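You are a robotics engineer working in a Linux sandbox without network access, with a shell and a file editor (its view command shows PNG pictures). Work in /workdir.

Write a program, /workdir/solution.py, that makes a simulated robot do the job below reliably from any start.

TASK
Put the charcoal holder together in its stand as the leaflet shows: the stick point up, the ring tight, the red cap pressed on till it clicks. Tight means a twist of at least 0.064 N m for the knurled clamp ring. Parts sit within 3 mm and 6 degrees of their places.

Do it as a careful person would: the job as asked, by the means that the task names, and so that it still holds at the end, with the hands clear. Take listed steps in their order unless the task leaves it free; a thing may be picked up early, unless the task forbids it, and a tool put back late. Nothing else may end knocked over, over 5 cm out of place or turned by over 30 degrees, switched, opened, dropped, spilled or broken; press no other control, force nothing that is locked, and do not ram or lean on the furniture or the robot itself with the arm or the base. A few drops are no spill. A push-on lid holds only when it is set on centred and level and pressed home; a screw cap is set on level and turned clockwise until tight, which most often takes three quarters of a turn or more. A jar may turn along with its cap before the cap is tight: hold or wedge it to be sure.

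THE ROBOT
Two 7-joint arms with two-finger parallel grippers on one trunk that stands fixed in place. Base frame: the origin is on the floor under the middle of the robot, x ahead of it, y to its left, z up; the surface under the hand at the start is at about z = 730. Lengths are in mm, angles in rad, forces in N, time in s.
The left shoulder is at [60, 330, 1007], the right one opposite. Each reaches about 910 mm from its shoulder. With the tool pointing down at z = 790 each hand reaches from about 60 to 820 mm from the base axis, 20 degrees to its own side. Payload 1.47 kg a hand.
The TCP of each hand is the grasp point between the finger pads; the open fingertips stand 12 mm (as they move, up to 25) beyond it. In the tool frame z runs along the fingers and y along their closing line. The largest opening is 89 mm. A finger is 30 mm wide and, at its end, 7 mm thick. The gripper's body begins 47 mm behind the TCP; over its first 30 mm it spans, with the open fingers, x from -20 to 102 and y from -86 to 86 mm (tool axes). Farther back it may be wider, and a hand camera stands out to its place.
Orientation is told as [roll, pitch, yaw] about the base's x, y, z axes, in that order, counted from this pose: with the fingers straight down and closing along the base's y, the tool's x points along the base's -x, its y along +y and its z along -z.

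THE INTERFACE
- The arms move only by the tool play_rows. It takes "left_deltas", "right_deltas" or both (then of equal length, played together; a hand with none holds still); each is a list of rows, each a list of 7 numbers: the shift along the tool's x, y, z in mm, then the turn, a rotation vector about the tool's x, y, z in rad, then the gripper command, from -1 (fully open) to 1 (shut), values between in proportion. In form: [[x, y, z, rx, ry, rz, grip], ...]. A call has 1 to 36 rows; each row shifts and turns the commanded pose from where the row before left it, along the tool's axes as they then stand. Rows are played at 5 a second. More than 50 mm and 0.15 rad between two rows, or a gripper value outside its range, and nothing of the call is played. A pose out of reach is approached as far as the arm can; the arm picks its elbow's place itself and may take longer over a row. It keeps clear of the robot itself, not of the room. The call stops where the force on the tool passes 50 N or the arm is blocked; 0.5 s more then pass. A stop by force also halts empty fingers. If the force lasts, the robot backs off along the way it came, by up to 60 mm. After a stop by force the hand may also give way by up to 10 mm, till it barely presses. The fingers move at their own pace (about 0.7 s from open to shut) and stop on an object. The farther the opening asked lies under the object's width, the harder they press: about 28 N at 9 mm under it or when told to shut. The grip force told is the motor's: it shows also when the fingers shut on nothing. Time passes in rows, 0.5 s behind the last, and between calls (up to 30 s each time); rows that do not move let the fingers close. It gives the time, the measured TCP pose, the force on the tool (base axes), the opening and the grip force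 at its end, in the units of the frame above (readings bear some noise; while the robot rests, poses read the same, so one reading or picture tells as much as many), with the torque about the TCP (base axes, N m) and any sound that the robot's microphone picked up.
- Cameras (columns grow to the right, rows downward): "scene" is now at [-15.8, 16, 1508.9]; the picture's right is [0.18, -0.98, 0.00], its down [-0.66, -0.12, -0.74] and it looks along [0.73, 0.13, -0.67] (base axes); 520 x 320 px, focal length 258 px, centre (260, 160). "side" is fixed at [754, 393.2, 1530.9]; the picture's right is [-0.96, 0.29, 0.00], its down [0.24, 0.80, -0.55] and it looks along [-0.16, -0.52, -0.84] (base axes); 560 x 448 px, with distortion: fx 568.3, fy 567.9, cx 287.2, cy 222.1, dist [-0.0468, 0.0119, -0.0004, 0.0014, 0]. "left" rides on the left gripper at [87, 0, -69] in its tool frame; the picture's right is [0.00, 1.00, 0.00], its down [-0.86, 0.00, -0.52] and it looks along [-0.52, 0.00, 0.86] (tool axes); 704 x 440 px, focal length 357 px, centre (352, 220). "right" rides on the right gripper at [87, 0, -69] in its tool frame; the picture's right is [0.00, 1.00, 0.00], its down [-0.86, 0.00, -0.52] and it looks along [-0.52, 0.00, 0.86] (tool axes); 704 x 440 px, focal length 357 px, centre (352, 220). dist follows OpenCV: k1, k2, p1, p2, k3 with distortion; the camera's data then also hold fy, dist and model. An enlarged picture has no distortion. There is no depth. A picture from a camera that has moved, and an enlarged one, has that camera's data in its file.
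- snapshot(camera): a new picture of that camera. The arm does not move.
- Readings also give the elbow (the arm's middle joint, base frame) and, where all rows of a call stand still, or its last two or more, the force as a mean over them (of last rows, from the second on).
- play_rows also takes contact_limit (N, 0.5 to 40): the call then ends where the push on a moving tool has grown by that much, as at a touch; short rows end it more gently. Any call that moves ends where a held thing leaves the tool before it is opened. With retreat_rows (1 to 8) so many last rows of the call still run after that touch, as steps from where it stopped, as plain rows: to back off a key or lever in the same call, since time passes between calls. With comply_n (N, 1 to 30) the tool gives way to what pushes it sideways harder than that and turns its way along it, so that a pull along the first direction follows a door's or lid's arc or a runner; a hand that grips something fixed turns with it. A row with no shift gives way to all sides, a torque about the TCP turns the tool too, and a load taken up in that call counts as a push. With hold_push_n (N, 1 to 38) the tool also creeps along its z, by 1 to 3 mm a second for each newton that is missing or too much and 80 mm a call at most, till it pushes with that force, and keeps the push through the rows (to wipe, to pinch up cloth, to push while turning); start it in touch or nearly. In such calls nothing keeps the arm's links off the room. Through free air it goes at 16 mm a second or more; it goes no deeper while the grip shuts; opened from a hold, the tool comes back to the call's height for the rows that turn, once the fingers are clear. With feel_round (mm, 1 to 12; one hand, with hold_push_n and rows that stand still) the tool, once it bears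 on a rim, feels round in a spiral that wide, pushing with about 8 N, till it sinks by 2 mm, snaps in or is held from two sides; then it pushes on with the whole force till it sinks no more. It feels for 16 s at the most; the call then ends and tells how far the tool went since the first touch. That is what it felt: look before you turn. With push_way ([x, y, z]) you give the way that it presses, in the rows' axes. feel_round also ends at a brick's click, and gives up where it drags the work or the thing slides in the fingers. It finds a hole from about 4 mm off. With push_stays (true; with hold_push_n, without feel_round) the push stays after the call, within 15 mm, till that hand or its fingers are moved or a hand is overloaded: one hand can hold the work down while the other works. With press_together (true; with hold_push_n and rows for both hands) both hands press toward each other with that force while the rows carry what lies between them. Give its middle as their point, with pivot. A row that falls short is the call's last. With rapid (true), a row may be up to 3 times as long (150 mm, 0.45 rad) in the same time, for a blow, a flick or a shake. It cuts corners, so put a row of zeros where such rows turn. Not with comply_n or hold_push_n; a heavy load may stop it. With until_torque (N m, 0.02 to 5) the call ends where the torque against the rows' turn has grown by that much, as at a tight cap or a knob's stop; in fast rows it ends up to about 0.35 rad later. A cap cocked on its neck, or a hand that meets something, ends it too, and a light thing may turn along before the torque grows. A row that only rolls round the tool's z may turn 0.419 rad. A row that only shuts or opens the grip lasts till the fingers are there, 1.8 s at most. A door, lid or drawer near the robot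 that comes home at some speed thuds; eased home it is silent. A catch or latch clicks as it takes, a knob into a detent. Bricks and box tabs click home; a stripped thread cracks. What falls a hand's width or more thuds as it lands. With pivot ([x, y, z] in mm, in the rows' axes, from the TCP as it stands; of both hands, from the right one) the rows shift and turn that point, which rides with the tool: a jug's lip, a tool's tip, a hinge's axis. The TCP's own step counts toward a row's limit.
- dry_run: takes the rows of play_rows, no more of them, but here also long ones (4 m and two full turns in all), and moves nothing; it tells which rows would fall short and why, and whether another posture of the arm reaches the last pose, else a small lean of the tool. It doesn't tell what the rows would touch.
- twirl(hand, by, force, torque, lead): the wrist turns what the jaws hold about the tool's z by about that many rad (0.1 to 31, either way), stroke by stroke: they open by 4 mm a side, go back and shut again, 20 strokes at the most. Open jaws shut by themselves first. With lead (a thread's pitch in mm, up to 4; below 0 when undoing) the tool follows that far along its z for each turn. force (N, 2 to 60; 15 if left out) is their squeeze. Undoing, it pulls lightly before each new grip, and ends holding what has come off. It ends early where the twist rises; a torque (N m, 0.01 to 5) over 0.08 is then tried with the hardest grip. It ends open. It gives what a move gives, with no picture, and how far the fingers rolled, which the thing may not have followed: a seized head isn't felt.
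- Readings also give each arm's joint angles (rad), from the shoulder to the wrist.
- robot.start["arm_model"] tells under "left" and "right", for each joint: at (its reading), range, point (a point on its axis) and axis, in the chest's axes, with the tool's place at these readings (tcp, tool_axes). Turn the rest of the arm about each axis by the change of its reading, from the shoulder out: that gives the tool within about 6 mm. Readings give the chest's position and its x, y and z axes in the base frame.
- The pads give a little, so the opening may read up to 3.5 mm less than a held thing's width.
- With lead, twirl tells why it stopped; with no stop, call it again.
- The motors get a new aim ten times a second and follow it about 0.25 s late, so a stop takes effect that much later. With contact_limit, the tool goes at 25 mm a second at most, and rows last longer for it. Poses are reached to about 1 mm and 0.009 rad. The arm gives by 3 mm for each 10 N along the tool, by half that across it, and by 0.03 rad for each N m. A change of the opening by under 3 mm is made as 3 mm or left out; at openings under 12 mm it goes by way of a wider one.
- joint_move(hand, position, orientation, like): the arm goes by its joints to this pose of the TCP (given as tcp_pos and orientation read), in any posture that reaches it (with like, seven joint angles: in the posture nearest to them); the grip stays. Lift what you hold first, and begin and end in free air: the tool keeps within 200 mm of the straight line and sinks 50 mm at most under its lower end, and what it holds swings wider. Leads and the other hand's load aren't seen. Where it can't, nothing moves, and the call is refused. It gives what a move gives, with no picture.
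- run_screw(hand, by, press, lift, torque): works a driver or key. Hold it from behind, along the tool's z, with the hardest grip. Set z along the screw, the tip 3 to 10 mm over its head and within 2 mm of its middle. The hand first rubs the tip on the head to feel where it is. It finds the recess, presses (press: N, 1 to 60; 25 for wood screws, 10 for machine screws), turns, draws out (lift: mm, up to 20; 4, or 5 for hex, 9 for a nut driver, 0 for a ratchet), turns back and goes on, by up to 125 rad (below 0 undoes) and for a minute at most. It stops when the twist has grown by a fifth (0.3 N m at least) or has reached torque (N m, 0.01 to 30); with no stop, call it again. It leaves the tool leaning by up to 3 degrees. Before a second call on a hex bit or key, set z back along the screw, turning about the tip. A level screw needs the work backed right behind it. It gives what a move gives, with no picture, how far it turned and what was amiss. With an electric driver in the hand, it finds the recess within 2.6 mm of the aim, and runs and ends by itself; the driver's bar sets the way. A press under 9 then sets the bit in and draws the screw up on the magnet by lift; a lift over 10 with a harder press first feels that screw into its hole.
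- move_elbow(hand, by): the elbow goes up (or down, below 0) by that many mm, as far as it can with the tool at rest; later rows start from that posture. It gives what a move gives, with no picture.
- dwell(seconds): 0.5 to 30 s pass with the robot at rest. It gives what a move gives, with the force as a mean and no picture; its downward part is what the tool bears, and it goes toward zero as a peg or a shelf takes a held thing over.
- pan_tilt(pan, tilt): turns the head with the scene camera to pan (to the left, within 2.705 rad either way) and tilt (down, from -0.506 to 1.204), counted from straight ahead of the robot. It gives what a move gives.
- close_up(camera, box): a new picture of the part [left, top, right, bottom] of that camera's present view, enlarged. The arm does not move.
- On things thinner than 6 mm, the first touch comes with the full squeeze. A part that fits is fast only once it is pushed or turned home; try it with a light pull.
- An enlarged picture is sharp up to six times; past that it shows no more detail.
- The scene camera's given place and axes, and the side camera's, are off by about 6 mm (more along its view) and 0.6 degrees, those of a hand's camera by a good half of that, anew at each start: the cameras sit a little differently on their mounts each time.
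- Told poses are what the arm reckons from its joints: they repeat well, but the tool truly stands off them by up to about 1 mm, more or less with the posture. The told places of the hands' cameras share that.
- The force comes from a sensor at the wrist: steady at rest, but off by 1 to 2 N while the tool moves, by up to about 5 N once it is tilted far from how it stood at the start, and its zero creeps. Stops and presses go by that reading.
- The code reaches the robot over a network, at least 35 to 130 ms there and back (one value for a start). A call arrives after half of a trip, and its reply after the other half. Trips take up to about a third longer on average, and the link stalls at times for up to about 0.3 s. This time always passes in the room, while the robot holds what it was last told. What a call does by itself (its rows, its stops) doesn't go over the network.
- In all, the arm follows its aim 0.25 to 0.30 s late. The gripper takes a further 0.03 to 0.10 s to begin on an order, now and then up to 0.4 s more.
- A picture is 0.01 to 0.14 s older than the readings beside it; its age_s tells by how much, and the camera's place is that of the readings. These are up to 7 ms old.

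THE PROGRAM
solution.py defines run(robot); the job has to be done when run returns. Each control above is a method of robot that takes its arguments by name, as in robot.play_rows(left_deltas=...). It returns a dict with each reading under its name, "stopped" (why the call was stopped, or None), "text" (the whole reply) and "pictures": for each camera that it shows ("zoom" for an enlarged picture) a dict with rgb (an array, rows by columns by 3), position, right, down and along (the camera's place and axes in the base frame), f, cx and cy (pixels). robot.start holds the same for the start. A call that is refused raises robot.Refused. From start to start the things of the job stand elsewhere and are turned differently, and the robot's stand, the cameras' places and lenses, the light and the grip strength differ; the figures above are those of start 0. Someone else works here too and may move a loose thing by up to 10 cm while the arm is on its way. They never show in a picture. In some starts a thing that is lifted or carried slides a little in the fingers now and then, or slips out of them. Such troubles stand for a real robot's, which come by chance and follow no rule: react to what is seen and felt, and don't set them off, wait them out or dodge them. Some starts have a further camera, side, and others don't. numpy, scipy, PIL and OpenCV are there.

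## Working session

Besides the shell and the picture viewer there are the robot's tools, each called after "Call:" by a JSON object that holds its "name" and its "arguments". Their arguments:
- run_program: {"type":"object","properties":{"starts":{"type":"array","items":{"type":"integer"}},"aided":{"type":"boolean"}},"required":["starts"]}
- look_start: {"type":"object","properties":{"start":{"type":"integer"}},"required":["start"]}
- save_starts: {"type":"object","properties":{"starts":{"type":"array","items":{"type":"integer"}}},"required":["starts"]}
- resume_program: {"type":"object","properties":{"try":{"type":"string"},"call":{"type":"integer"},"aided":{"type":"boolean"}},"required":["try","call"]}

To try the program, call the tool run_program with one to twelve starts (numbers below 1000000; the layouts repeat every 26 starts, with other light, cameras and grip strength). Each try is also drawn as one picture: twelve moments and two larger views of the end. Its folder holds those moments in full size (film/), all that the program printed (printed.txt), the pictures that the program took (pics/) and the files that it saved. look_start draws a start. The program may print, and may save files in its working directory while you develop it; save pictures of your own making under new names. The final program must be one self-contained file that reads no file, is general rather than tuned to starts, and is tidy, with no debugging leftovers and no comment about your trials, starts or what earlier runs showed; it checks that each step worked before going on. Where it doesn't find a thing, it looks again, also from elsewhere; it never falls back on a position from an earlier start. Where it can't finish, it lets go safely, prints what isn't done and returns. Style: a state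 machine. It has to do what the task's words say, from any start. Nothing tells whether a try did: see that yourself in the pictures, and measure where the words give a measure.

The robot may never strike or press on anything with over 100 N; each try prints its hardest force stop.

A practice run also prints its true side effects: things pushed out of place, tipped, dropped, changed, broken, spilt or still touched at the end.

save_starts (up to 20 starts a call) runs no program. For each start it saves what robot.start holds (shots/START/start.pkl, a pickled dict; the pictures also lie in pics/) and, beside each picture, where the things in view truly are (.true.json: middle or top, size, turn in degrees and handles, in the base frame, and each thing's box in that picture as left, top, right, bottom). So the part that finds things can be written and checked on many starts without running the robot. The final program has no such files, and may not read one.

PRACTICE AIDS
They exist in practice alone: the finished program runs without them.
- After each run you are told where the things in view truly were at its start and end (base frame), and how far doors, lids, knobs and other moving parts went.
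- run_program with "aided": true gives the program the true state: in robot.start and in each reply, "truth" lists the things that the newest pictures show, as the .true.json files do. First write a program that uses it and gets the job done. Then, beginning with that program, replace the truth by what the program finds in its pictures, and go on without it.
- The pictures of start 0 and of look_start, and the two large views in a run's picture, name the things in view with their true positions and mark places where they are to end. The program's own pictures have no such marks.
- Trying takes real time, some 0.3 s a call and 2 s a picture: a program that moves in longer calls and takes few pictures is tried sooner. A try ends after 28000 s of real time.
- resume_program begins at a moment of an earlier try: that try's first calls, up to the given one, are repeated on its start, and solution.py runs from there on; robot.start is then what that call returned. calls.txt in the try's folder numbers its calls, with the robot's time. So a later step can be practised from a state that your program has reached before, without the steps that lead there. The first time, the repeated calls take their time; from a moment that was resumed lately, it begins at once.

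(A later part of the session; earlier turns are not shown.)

```bash
cd /workdir && wc -l src/*.py && cat build.sh && cat src/a_geometry.py src/b_vision.py
```

```text
  263 src/a_geometry.py
  204 src/b_vision.py
  139 src/c_scene.py
  275 src/d_arms.py
  432 src/e_job.py
   61 src/z_dev.py
 1374 total
#!/bin/sh
# build.sh [dev [extra.py]]
cd /workdir; cat src/[a-e]_*.py > core.py
if [ "$1" = dev ]; then cat core.py src/z_dev.py $2 > solution.py; else cp core.py solution.py; fi
python -c "import ast;ast.parse(open('solution.py').read())"
"""Puts the charcoal holder together in its stand: barrel, collet, stick, ring, cap.

The hand cameras find each thing by fitting its shape to the edges in the picture. A state
machine (Job) fetches the parts in the leaflet's order, feels each one into its place, screws
the ring tight and presses the cap on till it clicks. A part that is moved or dropped is looked
for again and taken as it stands or lies. Lengths are in mm, angles in rad, forces in N.
"""
import enum
import itertools
import math
from collections import Counter, namedtuple

import cv2
import numpy as np
from scipy.spatial.transform import Rotation

TABLE = 730.0
X, Y, UP = np.eye(3)
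SIXTH = math.pi / 3


# ------------------------------------------------------------------------------------ geometry

def turn(vector):
    return Rotation.from_rotvec(vector).as_matrix()


def unit(vectors):
    return vectors / np.maximum(np.linalg.norm(vectors, axis=-1, keepdims=True), 1e-9)


def heading(vector):
    return math.atan2(vector[1], vector[0])


def frame(axis, toward):
    """Axes with z along `axis` and x as near to `toward` as can be."""
    y = unit(np.cross(axis, toward))
    return np.column_stack([np.cross(y, axis), y, axis])


def lattice(reach, step):
    """Points `step` apart in a box that reaches so far to each side of the origin."""
    ticks = [np.arange(-(r // step), r // step + 1) * step for r in reach]
    return np.stack(np.meshgrid(*ticks), -1).reshape(-1, 3)


def line(a, b, gap):
    """Points along a straight edge, each with the edge's direction."""
    a, b = np.array(a, float), np.array(b, float)
    n = max(1, round(np.linalg.norm(b - a) / gap))
    return np.hstack([a + np.outer((np.arange(n) + 0.5) / n, b - a), np.tile(unit(b - a), (n, 1))])


def circle(radius, z, gap):
    """Points round a level circle, each with the circle's direction."""
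    a = np.linspace(0, 2 * math.pi, max(8, round(2 * math.pi * radius / gap)), endpoint=False)
    c, s = np.cos(a), np.sin(a)
    return np.column_stack([radius * c, radius * s, z + 0 * a, -s, c, 0 * a])


class Pose:
    """A place and three axes; also a rigid motion."""

    def __init__(self, p=(0, 0, 0), R=np.eye(3)):
        self.p, self.R = np.array(p, float), R

    def __matmul__(self, other):
        return Pose(self.world(other.p), self.R @ other.R)

    def inverse(self):
        return Pose(-self.p @ self.R, self.R.T)

    def world(self, points):
        return self.p + points @ self.R.T

    def local(self, points):
        return (points - self.p) @ self.R

    def shifted(self, shift):
        return Pose(self.p + shift, self.R)

    def turned(self, vector, about):
        Q = turn(vector)
        return Pose(about + Q @ (self.p - about), Q @ self.R)

    @property
    def axis(self):
        return self.R[:, 2]


# -------------------------------------------------------------------------------------- shapes

class Turned:
    """A shape round the z axis. `outer` and `bore` list (height, radius, shows as an edge)."""

    FLATS = np.array([turn(k * SIXTH * UP) @ X for k in range(3)])
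    CORNERS = np.array([turn((k + 0.5) * SIXTH * UP) @ X for k in range(7)]) / math.cos(SIXTH / 2)

    def __init__(self, outer, bore=(), hex_up_to=-1, hex_bore=False):
        self.outer, self.bore = np.array(outer, float), np.array(bore, float).reshape(-1, 3)
        self.hex_up_to, self.hex_bore = hex_up_to, hex_bore
        self.hexagonal = hex_bore or hex_up_to > 0
        self.height, self.radius = self.outer[-1, 0], self.outer[:, 1].max()
        self.middle = self.height / 2 * UP
        self.skin = np.vstack([circle(self.radius_at(z), z, 3)[:, :3] for z in
                               np.linspace(0, self.height, round(self.height / 3))])

    def radius_at(self, z):
        return np.interp(z, self.outer[:, 0], self.outer[:, 1])

    def solid(self, points):
        z = points[..., 2]
        round_r = np.hypot(points[..., 0], points[..., 1])
        hex_r = np.abs(points @ self.FLATS.T).max(-1) if self.hexagonal else round_r
        inside = (z > 0.1) & (z < self.height - 0.1)
        inside &= np.where(z < self.hex_up_to, hex_r, round_r) < self.radius_at(z) - 0.15
        if len(self.bore):
            bore_r = np.interp(z, self.bore[:, 0], self.bore[:, 1], left=-1)
            inside &= (hex_r if self.hex_bore else round_r) > bore_r + 0.15
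        return inside

    def rim(self, z, radius, hexagonal, gap):
        if not hexagonal:
            return [circle(radius, z, gap)]
        corners = self.CORNERS * radius + z * UP
        return [line(a, b, gap) for a, b in zip(corners, corners[1:])]

    def edges(self, eye, gap):
        """The rims, and the lines along which the sides turn away from the eye."""
        found = []
        for z, r, _ in self.outer[self.outer[:, 2] > 0]:
            found += self.rim(z, r, z <= self.hex_up_to, gap)
        for z, r, _ in self.bore[self.bore[:, 2] > 0]:
            found += self.rim(z, r, self.hex_bore, gap)
        for (z0, r0, _), (z1, r1, _) in zip(self.outer, self.outer[1:]):
            if z1 - z0 < 1.5:
                continue
            cosine = (r0 + (r1 - r0) / (z1 - z0) * (eye[2] - z0)) / (math.hypot(*eye[:2]) + 1e-6)
            ways = []
            if z1 <= self.hex_up_to:
                ways = self.CORNERS[:6]
            elif abs(cosine) < 1:
                ways = [turn((heading(eye) + s * math.acos(cosine)) * UP) @ X for s in (1, -1)]
            found += [line(w * r0 + z0 * UP, w * r1 + z1 * UP, gap) for w in ways]
        return np.vstack(found)


class Blocks:
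    """A shape of boxes, each given by its lowest and its highest corner."""

    hexagonal = False

    def __init__(self, *boxes):
        self.boxes = np.array(boxes, float)
        self.middle = self.boxes[0].mean(0)

    @property
    def skin(self):
        """Points on the boxes' tops."""
        return np.vstack([lattice(((hi - lo) / 2 + 0.01) * (X + Y), 2.5)
                          + np.append((lo + hi)[:2] / 2, hi[2]) for lo, hi in self.boxes])

    def distance(self, points):
        return np.min([np.linalg.norm(points - np.clip(points, lo, hi), axis=-1)
                       for lo, hi in self.boxes], 0)

    def solid(self, points):
        return np.any([((points > lo + 0.1) & (points < hi - 0.1)).all(-1)
                       for lo, hi in self.boxes], 0)

    def edges(self, eye, gap):
        """The edges round the boxes' tops."""
        found = []
        for (x0, y0, _), (x1, y1, z) in self.boxes:
            corners = [(x0, y0, z), (x1, y0, z), (x1, y1, z), (x0, y1, z), (x0, y0, z)]
            found += [line(a, b, 3 * gap) for a, b in zip(corners, corners[1:])]
        return np.vstack(found)


class Body(namedtuple("Body", "shape pose")):
    """A shape at a pose; the pose's origin is the middle of its foot."""

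    def moved(self, motion):
        return Body(self.shape, motion @ self.pose)

    def shifted(self, shift):
        return Body(self.shape, self.pose.shifted(shift))

    def solid(self, points):
        return self.shape.solid(self.pose.local(points))

    @property
    def middle(self):
        return self.pose.world(self.shape.middle)

    @property
    def skin(self):
        return self.pose.world(self.shape.skin)

    @property
    def upright(self):
        return self.pose.axis[2] > 0.9


BOARD_TOP = 18.0
SHAPES = {
    "board": Blocks([(-75, -95, 0), (75, 95, BOARD_TOP)], [(67, -95, BOARD_TOP), (75, 95, 32)]),
    "stand": Turned([(0, 46, 1), (11, 46, 1), (36, 23.5, 1)], [(8, 10.2, 0), (36, 10.2, 1)],
                    hex_bore=True),
    "barrel": Turned([(0, 9.3, 1), (1, 10, 0), (81.3, 10, 1), (82, 9.3, 0), (82.1, 8.7, 0),
                      (93.4, 9, 1), (94, 8, 1)], [(60, 6.7, 0), (94, 6.7, 1)], hex_up_to=82),
    "collet": Turned([(0, 5.7, 1), (0.7, 6.5, 1), (19.99, 6.5, 0), (20, 8, 1), (27.5, 8, 1),
                      (31, 6.8, 1)], [(0, 4.25, 1), (31, 4.25, 1)]),
    "stick": Turned([(0, 3, 1), (1, 4, 1), (72, 4, 1), (86, 1, 1)]),
    "ring": Turned([(0, 13.3, 1), (25.6, 13.2, 1), (25.61, 8, 1), (31.3, 8, 1), (33, 7, 1)],
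                   [(0, 9.4, 1), (20, 9.4, 0), (24, 4.6, 0), (33, 4.6, 1)]),
    "cap": Turned([(0, 11, 1), (30.2, 11, 1), (36.2, 9, 0), (38, 4, 0)],
                  [(0, 8.5, 1), (30, 8.5, 0)]),
}

# grip: the fingers' lowest point, over the part's foot; sunk: its depth in the board's hole;
# base: the thing whose axis it is aimed at. Over the table: mouth, the height that the fingers
# keep above; entry, where its foot begins to go in or on; seat, where its foot comes to rest.
Part = namedtuple("Part", "grip sunk base mouth entry seat")
PARTS = {
    "barrel": Part(grip=48, sunk=13, base="stand", mouth=36, entry=36, seat=8),
    "collet": Part(grip=12, sunk=0, base="barrel", mouth=102, entry=102, seat=82),
    "stick": Part(grip=50, sunk=14, base="collet", mouth=113, entry=113, seat=58),
    "ring": Part(grip=4, sunk=0, base="collet", mouth=0, entry=144, seat=94),
    "cap": Part(grip=5, sunk=0, base="ring", mouth=0, entry=144, seat=118),
}
RING_TIGHT = 91.0


# --------------------------------------------------------------------------------- the gripper

FULL_OPENING = 88.7
CAMERA_MOUNT = Pose((86.7, 0, -69.4), frame(unit(np.array([-0.517, 0, 0.856])), Y))
PALM = Blocks([(-20, -86, -77), (102, 86, -47)], [(-42, -45, -250), (45, 45, -77)],
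              [(45, -45, -105), (115, 45, -55)])
# Outline of a fully open finger in the tool's axes, as the hand camera sees it.
FINGER_EDGES = [((11.45, 44.42, 10.65), (-10.55, 44.54, 10.8)),
                ((-14.5, 44.55, 7.25), (-13.66, 44.18, -22.75)),
                ((16.3, 51.19, -3.75), (16.28, 51.18, 8.25)),
                ((15.64, 50.65, 10.03), (15.76, 47.35, 9.9))]


def fingertip(opening):
    """How far the fingertips stand beyond the TCP."""
    return 24.9 - (opening - 18) ** 2 / 400


def fingers(opening, margin=0.0):
    """Both fingers with their links, in the tool's axes."""
    y, z = opening / 2, fingertip(opening)
    boxes = np.array([[(-15, y, z - 45), (15, y + 7, z)],
                      [(-11, y + 7, z - 45), (11, y + 14, z - 12)],
                      [(-18, y + 3, -47), (18, y + 22, z - 36)],
                      [(-18, y + 22, -47), (18, y + 45, z - 52)]]) + [[-margin], [margin]]
    return Blocks(*boxes, *np.sort(boxes * (1, -1, 1), 1))


# -------------------------------------------------------------------------------------- seeing

# Colours, told by red over green, blue over green and brightness (logarithms), each against
# the table's, which takes the light's and the camera's cast out.
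COLOURS = {
    "table": lambda red, blue, light: (abs(red) < 0.08) & (abs(blue) < 0.08),
    "board": lambda red, blue, light: (abs(red - 0.16) < 0.07) & (abs(blue - 0.15) < 0.06),
    "stand": lambda red, blue, light: blue - red > 0.07,
    "barrel": lambda red, blue, light: (red > 0.27) & (red < 0.8) & (blue < 0.02),
    "collet": lambda red, blue, light: (blue < -0.25) & (red < 0.8),
    "stick": lambda red, blue, light: (light < -0.55) & (abs(red - 0.15) < 0.12) & (blue > -0.05),
    "ring": lambda red, blue, light: (abs(red - 0.15) < 0.12) & (abs(blue - 0.1) < 0.1),
    "cap": lambda red, blue, light: red > 0.65,
}
RAY_STEPS = np.geomspace(0.4, 130, 50)[:, None]


class View:
    """A picture, the pose of its camera, and the fingers that stand in it."""

    def __init__(self, picture, camera, blind=None):
        self.rgb, self.f, self.camera, self.blind = picture["rgb"], picture["f"], camera, blind
        self.centre = np.array([picture["cx"], picture["cy"]]) - 0.5
        self.size = np.array(self.rgb.shape[1::-1])
        self.maps = {}

    def project(self, points):
        q = self.camera.local(points)
        return self.centre + self.f * q[..., :2] / np.maximum(q[..., 2:], 1)

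    def rays(self, pixels):
        flat = (pixels - self.centre) / self.f
        return np.concatenate([flat, np.ones_like(flat[..., :1])], -1) @ self.camera.R.T

    def ground(self, pixels, z):
        """Where the pixels' rays come down to height z."""
        rays = self.rays(pixels)
        return self.camera.p + rays * (z - self.camera.p[2]) / np.minimum(rays[..., 2:], -0.05)

    def scale(self, points):
        """Pixels per mm."""
        return self.f / np.maximum(self.camera.local(points)[..., 2], 1)

    def shows(self, points):
        """Which points lie in the picture and clear of the fingers."""
        pixels = self.project(points)
        seen = ((pixels > 3) & (pixels < self.size - 4)).all(-1)
        if self.blind and seen.any():
            rays = unit(points[seen] - self.camera.p)[:, None] * np.arange(50, 150, 2)[:, None]
            nearer = np.arange(50, 150, 2) < self.f / self.scale(points[seen])[:, None]
            seen[seen] = ~(self.blind.solid(self.camera.p + rays) & nearer).any(1)
        return seen

    @staticmethod
    def sample(image, pixels):
        pixels = pixels.astype(np.float32)
        return cv2.remap(image, pixels[..., 0], pixels[..., 1], cv2.INTER_LINEAR)

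    def across(self, pixels, normals, blur):
        """The squared contrast across the given lines less that along them, and their sum."""
        blur = max(0.7, 2 ** (round(2 * math.log2(blur)) / 2))
        if blur not in self.maps:
            rgb = self.rgb.astype(np.float32) + 20
            soft, level = (cv2.GaussianBlur(rgb, (0, 0), k * blur) for k in (1, 4))
            gx, gy = (cv2.Sobel(soft, -1, *d) * (blur / 8) / level for d in ((1, 0), (0, 1)))
            self.maps[blur] = np.dstack([(gx * gx).sum(2), (gy * gy).sum(2), (gx * gy).sum(2)])
        xx, yy, xy = np.moveaxis(self.sample(self.maps[blur], pixels), -1, 0)
        nx, ny = normals[..., 0], normals[..., 1]
        return (xx - yy) * (nx * nx - ny * ny) + 4 * xy * nx * ny, xx + yy

    def colour(self, name):
        """A mask of the pixels with that thing's colour. The table must fill much of the view."""
        if "tints" not in self.maps:
            log = np.log(cv2.GaussianBlur(self.rgb.astype(np.float32), (0, 0), 0.8) + 8)
            tints = np.dstack([log[..., 0] - log[..., 1], log[..., 2] - log[..., 1], log.mean(2)])
            pale = tints[..., 0] + tints[..., 1]
            table = np.median(tints[pale < np.percentile(pale, 40)], 0)
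            self.maps["tints"] = np.moveaxis(tints - table, -1, 0)
        return COLOURS[name](*self.maps["tints"]).astype(np.float32)

    def patch(self, body):
        """A mask of the pixels that the body covers."""
        hull = cv2.convexHull(self.project(body.skin).round().astype(np.int32))
        return cv2.fillConvexPoly(np.zeros(self.rgb.shape[:2], np.uint8), hull, 1) > 0

    def share(self, body, name):
        """How much of the body's place in the picture has that thing's colour."""
        patch = self.patch(body)
        return self.colour(name)[patch].sum() / max(1, patch.sum())

    def outline(self, body, hiding=(), gap=0.7):
        """The body's edges as far as neither it nor the `hiding` bodies cover them."""
        edges = body.shape.edges(body.pose.local(self.camera.p), gap)
        points, ways = body.pose.world(edges[:, :3]), edges[:, 3:] @ body.pose.R.T
        seen = self.shows(points)
        rays = points[seen, None] + unit(self.camera.p - points[seen])[:, None] * RAY_STEPS
        seen[seen] = ~np.any([other.solid(rays).any(1) for other in (body, *hiding)], 0)
        return Outline(self, points[seen], ways[seen])


class Outline:
    """Edge points that are expected in a view, with the edges' directions."""

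    def __init__(self, view, points, ways):
        self.view, self.points, self.ways = view, points, ways

    def drawn(self, motion):
        """The moved points, their pixels, normals and weights (foreshortened ones count less)."""
        points = motion.world(self.points)
        pixels = self.view.project(points)
        along = self.view.project(motion.world(self.points + 0.1 * self.ways)) - pixels
        weights = np.minimum(1, 10 * np.linalg.norm(along, axis=1) / self.view.scale(points))
        return points, pixels, unit(along)[:, ::-1] * (1, -1), weights

    def scores(self, shifts, blur):
        """How well the picture's edges run along the outline at each shift, from -1 to 1."""
        if len(self.points) < 8:
            return np.zeros(len(shifts))
        points, _, normals, weights = self.drawn(Pose())
        blur *= self.view.scale(points).mean()
        found = []
        for some in np.array_split(shifts, 1 + len(shifts) // 2000):
            across, total = self.view.across(self.view.project(points + some[:, None]),
                                             normals, blur)
            found.append(across / (total + 0.03 ** 2) @ weights / weights.sum())
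        return np.concatenate(found)

    def match(self, motion, reach):
        """Finds an edge beside each point: gives the way to it, its distance and its clarity."""
        view = self.view
        points, pixels, normals, weights = self.drawn(motion)
        scale = view.scale(points)
        span = max(2.0, reach * scale.mean())
        steps = np.linspace(-span, span, 25)
        across, _ = view.across(pixels[:, None] + normals[:, None] * steps[:, None],
                                normals[:, None], span / 6)
        contrast = np.sqrt(np.maximum(across, 0))
        before, here, after = contrast[:, :-2], contrast[:, 1:-1], contrast[:, 2:]
        peaks = here * ((here > before) & (here >= after))
        best = (peaks / (peaks + 0.05) * np.exp(-1.5 * (steps[1:-1] / span) ** 2)).argmax(1)
        a, b, c, peak = (v[np.arange(len(best)), best] for v in (before, here, after, peaks))
        between = np.clip(0.5 * (a - c) / np.minimum(a - 2 * b + c, -1e-9), -0.5, 0.5)
        offset = steps[best + 1] + between * (steps[1] - steps[0])
        slant = -((pixels - view.centre) * normals).sum(1) / view.f
        ways = unit(np.column_stack([normals, slant])) @ view.camera.R.T
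        clarity = peak ** 2 / (peak ** 2 + 0.02 ** 2)
        return points, ways, offset / scale / np.hypot(1, slant), clarity, weights


def align(outlines, about, window, doubt, axes=np.eye(3), step=0.5):
    """The motion that lays the outlines on the pictures' edges, and the share that then fits.

    Shifts along `axes` are tried within `window`. The best one is refined in all six freedoms
    (turning round `about`), each as far as its `doubt` allows.
    """
    outlines = [outline for outline in outlines if len(outline.points) >= 8]
    if not outlines:
        return Pose(), 0.0
    shifts = lattice(window, step) @ axes.T
    shift = shifts[sum(outline.scores(shifts, 0.6 * step) for outline in outlines).argmax()]
    motion, state, doubt = Pose(shift), np.zeros(6), np.array(doubt, float)
    for reach in (3 * step, 2 * step, 1, 0.7, 0.5, 0.5, 0.4):
        normal, pull, fitting = np.eye(6), -state, []
        for outline in outlines:
            points, ways, miss, clarity, weights = outline.match(motion, reach)
            slopes = np.hstack([ways @ axes, np.cross(points - about - shift, ways) @ axes]) * doubt
            weights = weights / weights.sum()
            trust = 30 * weights * clarity / ((0.4 * reach) ** 2 + miss ** 2)
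            normal, pull = normal + slopes.T * trust @ slopes, pull + slopes.T @ (trust * miss)
            near = np.maximum(0.25, 0.6 / outline.view.scale(points))
            fitting.append(weights @ (clarity * np.exp(-(miss / near) ** 2)))
        state = state + np.linalg.solve(normal, pull)
        change = (state * doubt).reshape(2, 3) @ axes.T
        motion = Pose(shift).turned(change[1], about + shift).shifted(change[0])
    return motion, float(np.mean(fitting))


def locate(views, guess, window, doubt, hiding=(), axes=np.eye(3), step=0.5, turns=((0, 0, 0),)):
    """The body near `guess` in the views, and how well it fits; each of the turns is tried."""
    results = []
    for vector in turns:
        body = guess.moved(Pose().turned(vector, guess.middle))
        outlines = [view.outline(body, hiding, gap=1.2) for view in views]
        motion, quality = align(outlines, body.middle, window, doubt, axes, step)
        results.append((body.moved(motion), quality))
    return max(results, key=lambda result: result[1])


def measure_mount(picture):
    """Where the hand camera truly sits, from the open fingers in its picture; None if unclear."""
    edges = np.vstack([line(np.multiply(a, side), np.multiply(b, side), 0.7)
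                       for a, b in FINGER_EDGES for side in ((1, 1, 1), (1, -1, 1))])
    view = View(picture, CAMERA_MOUNT)
    motion = Pose()
    for window, step in ((12, 0.8), (0, 0.3)):
        points = motion.world(edges[:, :3])
        seen = view.shows(points)
        outline = Outline(view, points[seen], edges[seen, 3:])
        further, quality = align([outline], CAMERA_MOUNT.p, [window] * 3, [3] * 3 + [0.006] * 3,
                                 CAMERA_MOUNT.R, step)
        motion = further @ motion
    return motion.inverse() @ CAMERA_MOUNT if quality > 0.7 else None
```

```bash
cd /workdir && cat src/c_scene.py src/d_arms.py
```

```text
# ----------------------------------------------------------------------------------- the scene

HEX_TURNS = [a * UP for a in np.arange(6) * SIXTH / 6]


def blobs(mask, least):
    """The pixels of the mask's largest patches, if they have at least so many."""
    clean = cv2.morphologyEx(mask.astype(np.uint8), cv2.MORPH_OPEN, np.ones((5, 5)))
    _, labels, stats, _ = cv2.connectedComponentsWithStats(clean)
    order = 1 + np.argsort(-stats[1:, cv2.CC_STAT_AREA])
    return [np.argwhere(labels == k)[:, ::-1] for k in order[:4]
            if stats[k, cv2.CC_STAT_AREA] >= least]


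def find_board(view):
    found = [(None, 0.35)]
    for pixels in blobs(view.colour("board"), 6000):
        flat = view.ground(pixels, TABLE + BOARD_TOP)[:, :2].astype(np.float32)
        (x, y), _, degrees = cv2.minAreaRect(flat)
        guess = Body(SHAPES["board"], Pose((x, y, TABLE), turn(math.radians(degrees) * UP)))
        turns = [(k * math.pi / 2 + off) * UP for k in range(4) for off in (-0.04, 0, 0.04)]
        found.append(locate([view], guess, (20, 20, 0), (5, 5, 1, 0, 0, 0.05), step=1.5,
                            turns=turns))
    return max(found, key=lambda result: result[1])[0]


def find_stand(view):
    """The stand; unlike its pictures on the leaflet, it has the table round it."""
    found = [(None, 0.25)]
    for pixels in blobs(view.colour("stand"), 1500):
        x, y, _ = view.ground(pixels, TABLE + 15).mean(0)
        stand, quality = locate([view], Body(SHAPES["stand"], Pose((x, y, TABLE))), (18, 18, 0),
                                (3, 3, 1, 0, 0, 0.3), step=1, turns=HEX_TURNS)
        around = view.project(stand.pose.world(circle(56, 0, 5)[:, :3]))
        if view.sample(view.colour("table"), around[None]).mean() > 0.3:
            found.append((stand, quality))
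    return max(found, key=lambda result: result[1])[0]


def free_depth(view):
    """How far ahead the table is seen to be free of the leaflet."""
    cells = np.stack(np.meshgrid(np.arange(400, 1100, 4), np.arange(-250, 251, 10), TABLE), -1)
    table = view.sample(view.colour("table"), view.project(cells[:, :, 0]))
    free = cv2.erode(table, np.ones((1, 3))) > 0.9
    depths = (free * cells[:, :, 0, 0]).max(1)
    return np.percentile(depths[depths > 0], 25) if depths.any() else None


class Scene:
    """What is known of the things on the table."""

    def __init__(self):
        self.bodies = {}
        self.built = []
        self.free_to = None

    def others(self, name):
        return [body for other, body in self.bodies.items() if other != name]

    def holder(self):
        """The stand and the parts that are in it."""
        return [self.bodies[name] for name in ("stand", *self.built)]

    def move_holder(self, motion):
        for name in ("stand", *self.built):
            self.bodies[name] = self.bodies[name].moved(motion)

    def top(self, name=None):
        """The height of the tallest thing, that one left out."""
        return max(body.skin[:, 2].max() for body in self.others(name))

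    def floor(self, points):
        """The height of the table or the board under the points."""
        local = self.bodies["board"].pose.local(points)
        return TABLE + BOARD_TOP * (abs(local[..., :2]) < SHAPES["board"].boxes[0, 1, :2]).all(-1)

    def seated(self, name):
        """The part as it would sit in the holder."""
        base = self.bodies[PARTS[name].base]
        x, y, _ = base.pose.world(base.shape.height * UP)
        return Body(SHAPES[name], Pose((x, y, TABLE + PARTS[name].seat), self.bodies["stand"].pose.R))

    def obstacles(self, name):
        """Points on everything but that part, with the leaflet as a wall that leans back."""
        wall = lattice((0, 400, 140), 10) + (self.free_to, 0, TABLE + 140)
        wall[:, 0] += 0.25 * (wall[:, 2] - TABLE)
        return np.vstack([wall, *(body.skin for body in self.others(name))])

    def rests(self, name, lying):
        """The ways in which the part can stand or lie: its axes, and its middle's height."""
        shape = SHAPES[name]
        if not lying:
            yaws = HEX_TURNS if shape.hexagonal else [0 * UP]
            return [(turn(yaw) @ self.bodies["board"].pose.R, shape.height / 2) for yaw in yaws]
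        yaws = np.linspace(0, 2 * math.pi, round(shape.height), endpoint=False)
        return [(frame(turn(yaw * UP) @ X, UP), shape.radius) for yaw in yaws]

    def hunt(self, view, name, lying):
        """Likely poses of the loose part in a view from high up, the best first."""
        shape = SHAPES[name]
        colour = view.colour(name)
        for other in self.bodies.keys() - {name, "board"}:
            colour[view.patch(self.bodies[other])] = 0
        colour = cv2.blur(colour, (5, 5))
        pixels = np.argwhere(colour > 0.3)[:, ::-1]
        pixels = pixels[pixels.sum(1) % 2 == 0]
        tiles = (pixels // 40) @ (1, 100)
        found = []
        for floor, (axes, height) in itertools.product((TABLE, TABLE + BOARD_TOP),
                                                       self.rests(name, lying)):
            sunk = PARTS[name].sunk if floor > TABLE and not lying else 0
            middles = view.ground(pixels, floor + height - sunk)
            spine = middles[:, None] + np.outer((-0.25, 0.25), axes[:, 2] * shape.height)
            likely = (self.floor(middles) == floor) & (middles[:, 0] < self.free_to)
            for k in range(2):
                u, v = np.clip(view.project(spine[:, k]).round(), 0, view.size - 1).astype(int).T
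                likely &= colour[v, u] > 0.2
            for tile in np.unique(tiles[likely]):
                spots = middles[likely & (tiles == tile)]
                first = spots[len(spots) // 2]
                body = Body(shape, Pose(first - axes @ shape.middle, axes))
                outline = view.outline(body, [self.bodies["board"]], gap=2.5)
                scores = outline.scores(spots - first, 0.9)
                if view.shows(first[None])[0]:
                    found.append((scores.max(), body.shifted(spots[scores.argmax()] - first)))
        found.sort(key=lambda result: -result[0])
        fits = [self.refit([view], name, body, 2) for _, body in found[:12]]
        ranked = [(quality * math.sqrt(view.share(body, name)), body) for body, quality in fits]
        return [body for rank, body in sorted(ranked, key=lambda result: -result[0]) if rank > 0.25]

    def refit(self, views, name, guess, window):
        """The loose part near its supposed pose, and how well it fits."""
        if guess.upright:
            doubt, axes = (3, 3, 1, 0.005, 0.005, 0.1), np.eye(3)
        else:
            doubt, axes = (3, 3, 1.5, 0.1, 0.1, 0.1), frame(UP, guess.pose.axis)
        return locate(views, guess, (window, window, 0), doubt, self.others(name), axes)


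# ------------------------------------------------------------------------------------ the arms

TOOL_AT_ZERO = np.diag([-1.0, 1.0, -1.0])


def attitude(azimuth, tilt):
    """Tool axes with the fingers down, tilted toward `azimuth`, and the camera on that side."""
    return turn(azimuth * UP) @ turn(-tilt * Y) @ np.diag([1.0, -1.0, -1.0])


class Link:
    """The robot, with its newest readings and all that it has heard."""

    def __init__(self, robot):
        self.robot, self.readings, self.sounds = robot, dict(robot.start), []

    def call(self, control, **arguments):
        reply = getattr(self.robot, control)(**arguments)
        self.readings.update(reply)
        if reply.get("heard"):
            self.sounds.append(str(reply["heard"]))
        return reply


class Chain:
    """The joints of one arm."""

    def __init__(self, start, side):
        model = start["arm_model"][side]
        chest = Pose(start["chest position"], np.array(start["chest axes"]).T)
        self.at, self.limits = np.array(model["at"]), np.array(model["range"]) + (0.15, -0.15)
        self.points = chest.world(np.array(model["point"]))
        self.axes = unit(np.array(model["axis"])) @ chest.R.T
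        self.tool = chest @ Pose(model["tcp"], np.array(model["tool_axes"]).T)
        self.shoulder, self.sign = self.points[0], (1 if side == "right" else -1)

    def forward(self, angles):
        """The tool's pose, and how it moves (mm, and 200 times rad) with each joint."""
        motion, points, axes = Pose(), [], []
        for point, axis, Q in zip(self.points, self.axes,
                                  turn(self.axes * (angles - self.at)[:, None])):
            points.append(motion.world(point))
            axes.append(motion.R @ axis)
            motion = motion @ Pose(point - Q @ point, Q)
        tool = motion @ self.tool
        return tool, np.vstack([np.cross(axes, tool.p - points).T, 200 * np.transpose(axes)])

    def solve(self, pose):
        """Joint angles for the pose with the elbow up and the arm untwisted, or None."""
        angles = np.array([self.sign * heading(pose.p - self.shoulder), 0.5, 0, 1.7, 0, 0.6, 0])
        twists = np.array([0, 0, 1, 0, 1, 0, 0])
        ease = 1 - 0.4 * twists
        for k in range(60):
            tool, slopes = self.forward(angles)
            miss = np.append(pose.p - tool.p,
                             200 * Rotation.from_matrix(pose.R @ tool.R.T).as_rotvec())
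            if k > 15 and np.linalg.norm(miss) < 0.1:
                return angles
            untwist = -0.3 * angles * twists * (k < 15)
            eased = slopes * ease
            step = untwist + ease * (eased.T @ np.linalg.solve(eased @ eased.T + 25 * np.eye(6),
                                                               miss - slopes @ untwist))
            angles = np.clip(angles + step * 0.3 / max(0.3, abs(step).max()), *self.limits.T)
        return None


class Arm:
    """One arm with its gripper and its camera."""

    def __init__(self, link, side):
        self.link, self.side = link, side
        self.chain = Chain(link.robot.start, side)
        self.home = Pose((600, -440 * self.chain.sign, 1000), attitude(-0.2 * self.chain.sign, 0.45))
        self.mount, self.aim, self.grip = CAMERA_MOUNT, self.pose, -1.0

    def reading(self, name):
        return np.array(self.link.readings[f"{self.side}_{name}"], float)

    @property
    def pose(self):
        turned = Rotation.from_euler("xyz", self.reading("orientation")).as_matrix()
        return Pose(self.reading("tcp_pos"), turned @ TOOL_AT_ZERO)

    @property
    def opening(self):
        return float(self.reading("width"))

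    def azimuth(self, point):
        return heading(point - self.chain.shoulder)

    def play(self, rows, **limits):
        """Plays rows of shifts and turns; tells whether they ran to their end."""
        for k in range(0, len(rows), 36):
            some = [[*map(float, row), self.grip] for row in rows[k:k + 36]]
            if self.link.call("play_rows", **{f"{self.side}_deltas": some}, **limits)["stopped"]:
                self.aim = self.pose
                return False
            for row in some:
                self.aim = self.aim @ Pose(row[:3], turn(row[3:6]))
        return True

    def move(self, goal, step=30.0, **limits):
        """Goes straight to the pose, by `step` a row; tells whether nothing stopped it."""
        if np.linalg.norm(self.pose.p - self.aim.p) > 2:
            self.aim = self.pose
        way = self.aim.inverse() @ goal
        swing = Rotation.from_matrix(way.R).as_rotvec()
        n = math.ceil(max(np.linalg.norm(way.p) / step, np.linalg.norm(swing) / 0.12, 1))
        rows = [np.append(way.p @ turn(swing * k / n), swing) / n for k in range(n)]
        return self.play(rows, **limits)

    def shift(self, shift, step=30.0, **limits):
        return self.move(self.aim.shifted(shift), step, **limits)

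    def rise(self, z):
        """Goes straight up till the TCP is at least so high."""
        return self.pose.p[2] > z - 2 or self.shift((z - self.aim.p[2]) * UP)

    def settle(self, goal, point, **limits):
        """Goes to the pose and corrects till that point of the tool is where it should be."""
        free = self.move(goal, 10, **limits)
        for _ in range(4):
            miss = goal.world(point) - self.pose.world(point)
            if not free or np.linalg.norm(miss * (1, 1, 0.4)) < 0.3:
                break
            free = self.shift(0.7 * miss)
        return free

    def travel(self, goal):
        """Goes by the joints to a pose in free air; tells whether it got there."""
        angles = self.chain.solve(goal)
        if angles is None:
            return False
        orientation = Rotation.from_matrix(goal.R @ TOOL_AT_ZERO).as_euler("xyz")
        try:
            reply = self.link.call("joint_move", hand=self.side, position=goal.p.tolist(),
                                   orientation=orientation.tolist(), like=angles.tolist())
        except self.link.robot.Refused:
            return self.move(goal, contact_limit=8) and np.linalg.norm(self.pose.p - goal.p) < 5
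        self.aim = self.pose if reply["stopped"] else goal
        return not reply["stopped"]

    def open(self, opening):
        """Sets the opening; 0 shuts the fingers on what is between them."""
        self.grip = max(-1.0, 1 - 2 * opening / FULL_OPENING)
        self.play([np.zeros(6)])

    def rest(self, seconds=0.5):
        """Lets the arm come to rest; gives the force on the tool."""
        self.link.call("dwell", seconds=seconds)
        return self.reading("ft_force")

    def view(self, picture):
        return View(picture, self.pose @ self.mount, Body(fingers(self.opening, 0.7), self.pose))

    def snapshot(self):
        self.rest()
        return self.link.call("snapshot", camera=self.side)["pictures"][self.side]

    def look(self):
        return self.view(self.snapshot())

    def zoom(self, points, margin):
        """An enlarged view that takes in the points and `margin` mm round them."""
        wide = self.view(self.link.robot.start["pictures"][self.side])
        pixels = wide.project(points)
        pad = margin * wide.scale(points).mean()
        low, high = pixels.min(0) - pad, pixels.max(0) + pad
        half = wide.size / 2 * np.clip(((high - low) / wide.size).max(), 1 / 6, 1)
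        middle = np.clip((low + high) / 2, half, wide.size - half)
        box = np.concatenate([middle - half, middle + half]).round().astype(int).tolist()
        return self.view(self.link.call("close_up", camera=self.side, box=box)["pictures"]["zoom"])


# ------------------------------------------------------------------------------------ planning

# hold: the part's pose in the tool's axes; place: the tool's pose with the part in its seat.
Grasp = namedtuple("Grasp", "arm opening hold place")


def clearance(tool, opening, points, for_fingers):
    """The least gap between the hand and the points; the fingers mind only `for_fingers`."""
    local = tool.local(points)
    near = np.linalg.norm(local, axis=1) < 100
    lowest = min(tool.world(np.array(list(itertools.product(*box.T))))[:, 2].min()
                 for box in PALM.boxes)
    return min(PALM.distance(local).min(), lowest - TABLE,
               fingers(opening).distance(local[near & for_fingers]).min(initial=99))


def pose_cost(arm, tool, opening, points, for_fingers):
    """How bad it is to come down from above to this pose of the tool; infinite if it can't be."""
    gap = min(clearance(tool.shifted(up * UP), opening, points, for_fingers) for up in (0, 15, 40))
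    if gap < 1:
        return math.inf
    postures = [arm.chain.solve(tool.shifted(up * UP)) for up in (0, 950 - tool.p[2])]
    if any(angles is None for angles in postures):
        return math.inf
    elbow = min(angles[3] for angles in postures)
    return 0.3 * max(0, 7 - gap) + 3 * max(0, 1.05 - elbow)


def ways_to_grip(scene, name, arm):
    """Poses of the tool on the loose part, each with its tilt against the part and a cost."""
    body, part = scene.bodies[name], PARTS[name]
    axis, radius, grip = body.pose.axis, body.shape.radius, part.grip
    if body.upright:
        if np.linalg.norm((body.middle - scene.bodies["stand"].middle)[:2]) < 10:
            grip = max(grip, TABLE + part.mouth + 3 - body.pose.p[2])
        straight = arm.azimuth(body.middle)
        offs = np.array([0, -0.35, 0.35, -0.7, 0.7])
        if body.shape.hexagonal:
            offs = (heading(body.pose.R @ Y) - straight) % SIXTH - np.array([0, SIXTH])
        ways = [(turn((straight + off) * UP) @ X, tilt, 0, abs(off) + 3 * (tilt - 0.55))
                for tilt in (0.55, 0.7, 0.85) for off in offs]
    else:
        ways = [(turn(roll * axis) @ -UP, math.pi / 2 + lean, radius - 1.5,
                 4 * (abs(roll) + abs(lean)))
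                for lean in (0, -0.15, 0.15) for roll in (0, -0.15, 0.15, -0.3, 0.3)]
    for toward, tilt, inset, cost in ways:
        axes = frame(axis, toward) @ attitude(0, tilt)
        corner = np.array([-15, 0, fingertip(2 * radius) - inset])
        tool = Pose(body.pose.world(grip * UP) - axes @ corner, axes)
        if not body.upright:
            lowest = lowest_finger(tool, 2 * radius + 8)
            short = max(0, body.middle[2] - radius + 1 - lowest)
            if short > inset - 1.5:
                continue
            tool = tool.shifted(short * UP)
        yield tool, cost


def lowest_finger(tool, opening):
    """The height of the fingertips' lowest corner."""
    corners = itertools.product((-15, 15), (-opening / 2 - 7, opening / 2 + 7), [fingertip(opening)])
    return tool.world(np.array(list(corners)))[:, 2].min()


def best_placing(scene, name, arm, hold):
    """The best pose of the tool for setting the held part into the holder, with its cost."""
    seat = scene.seated(name).pose
    lift = max(0, TABLE + PARTS[name].mouth + 3 - lowest_finger(seat @ hold.inverse(), 20))
    points = scene.obstacles(name)
    off_holder = np.linalg.norm((points - seat.p)[:, :2], axis=1) > 47
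    best = (math.inf, None)
    for spin in np.arange(0, 6, 1 if SHAPES[name].hexagonal else 1 / 3) * SIXTH:
        tool = seat.turned(spin * UP, seat.p).shifted(lift * UP) @ hold.inverse()
        off = abs(math.remainder(heading(tool.axis) - arm.azimuth(seat.p), 2 * math.pi))
        if off < min(1.2, best[0]):
            cost = off + pose_cost(arm, tool, 2 * SHAPES[name].radius + 20, points, off_holder)
            best = min(best, (cost, tool), key=lambda option: option[0])
    return best


def plan_grasp(scene, name, arms):
    """The best way for either hand to take the loose part and set it in; None if there is none."""
    body, points = scene.bodies[name], scene.obstacles(name)
    beside = (points[:, 2] > max(body.skin[:, 2].min(), scene.floor(body.middle)) + 2)
    if body.upright:
        beside &= np.linalg.norm((points - body.middle)[:, :2], axis=1) > 14
    options = [(cost + extra, arm, tool, 2 * body.shape.radius + play)
               for arm in arms for tool, cost in ways_to_grip(scene, name, arm)
               for play, extra in ((20, 0), (12, 0.5), (7, 1.5))]
    best = (math.inf, None)
    for cost, arm, tool, opening in sorted(options, key=lambda option: option[0]):
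        if cost < best[0]:
            cost += pose_cost(arm, tool, opening, points, beside)
        if cost < best[0]:
            hold = tool.inverse() @ body.pose
            placing, place = best_placing(scene, name, arm, hold)
            if cost + placing < best[0]:
                best = (cost + placing, Grasp(arm, opening, hold, place))
    return best[1]
```

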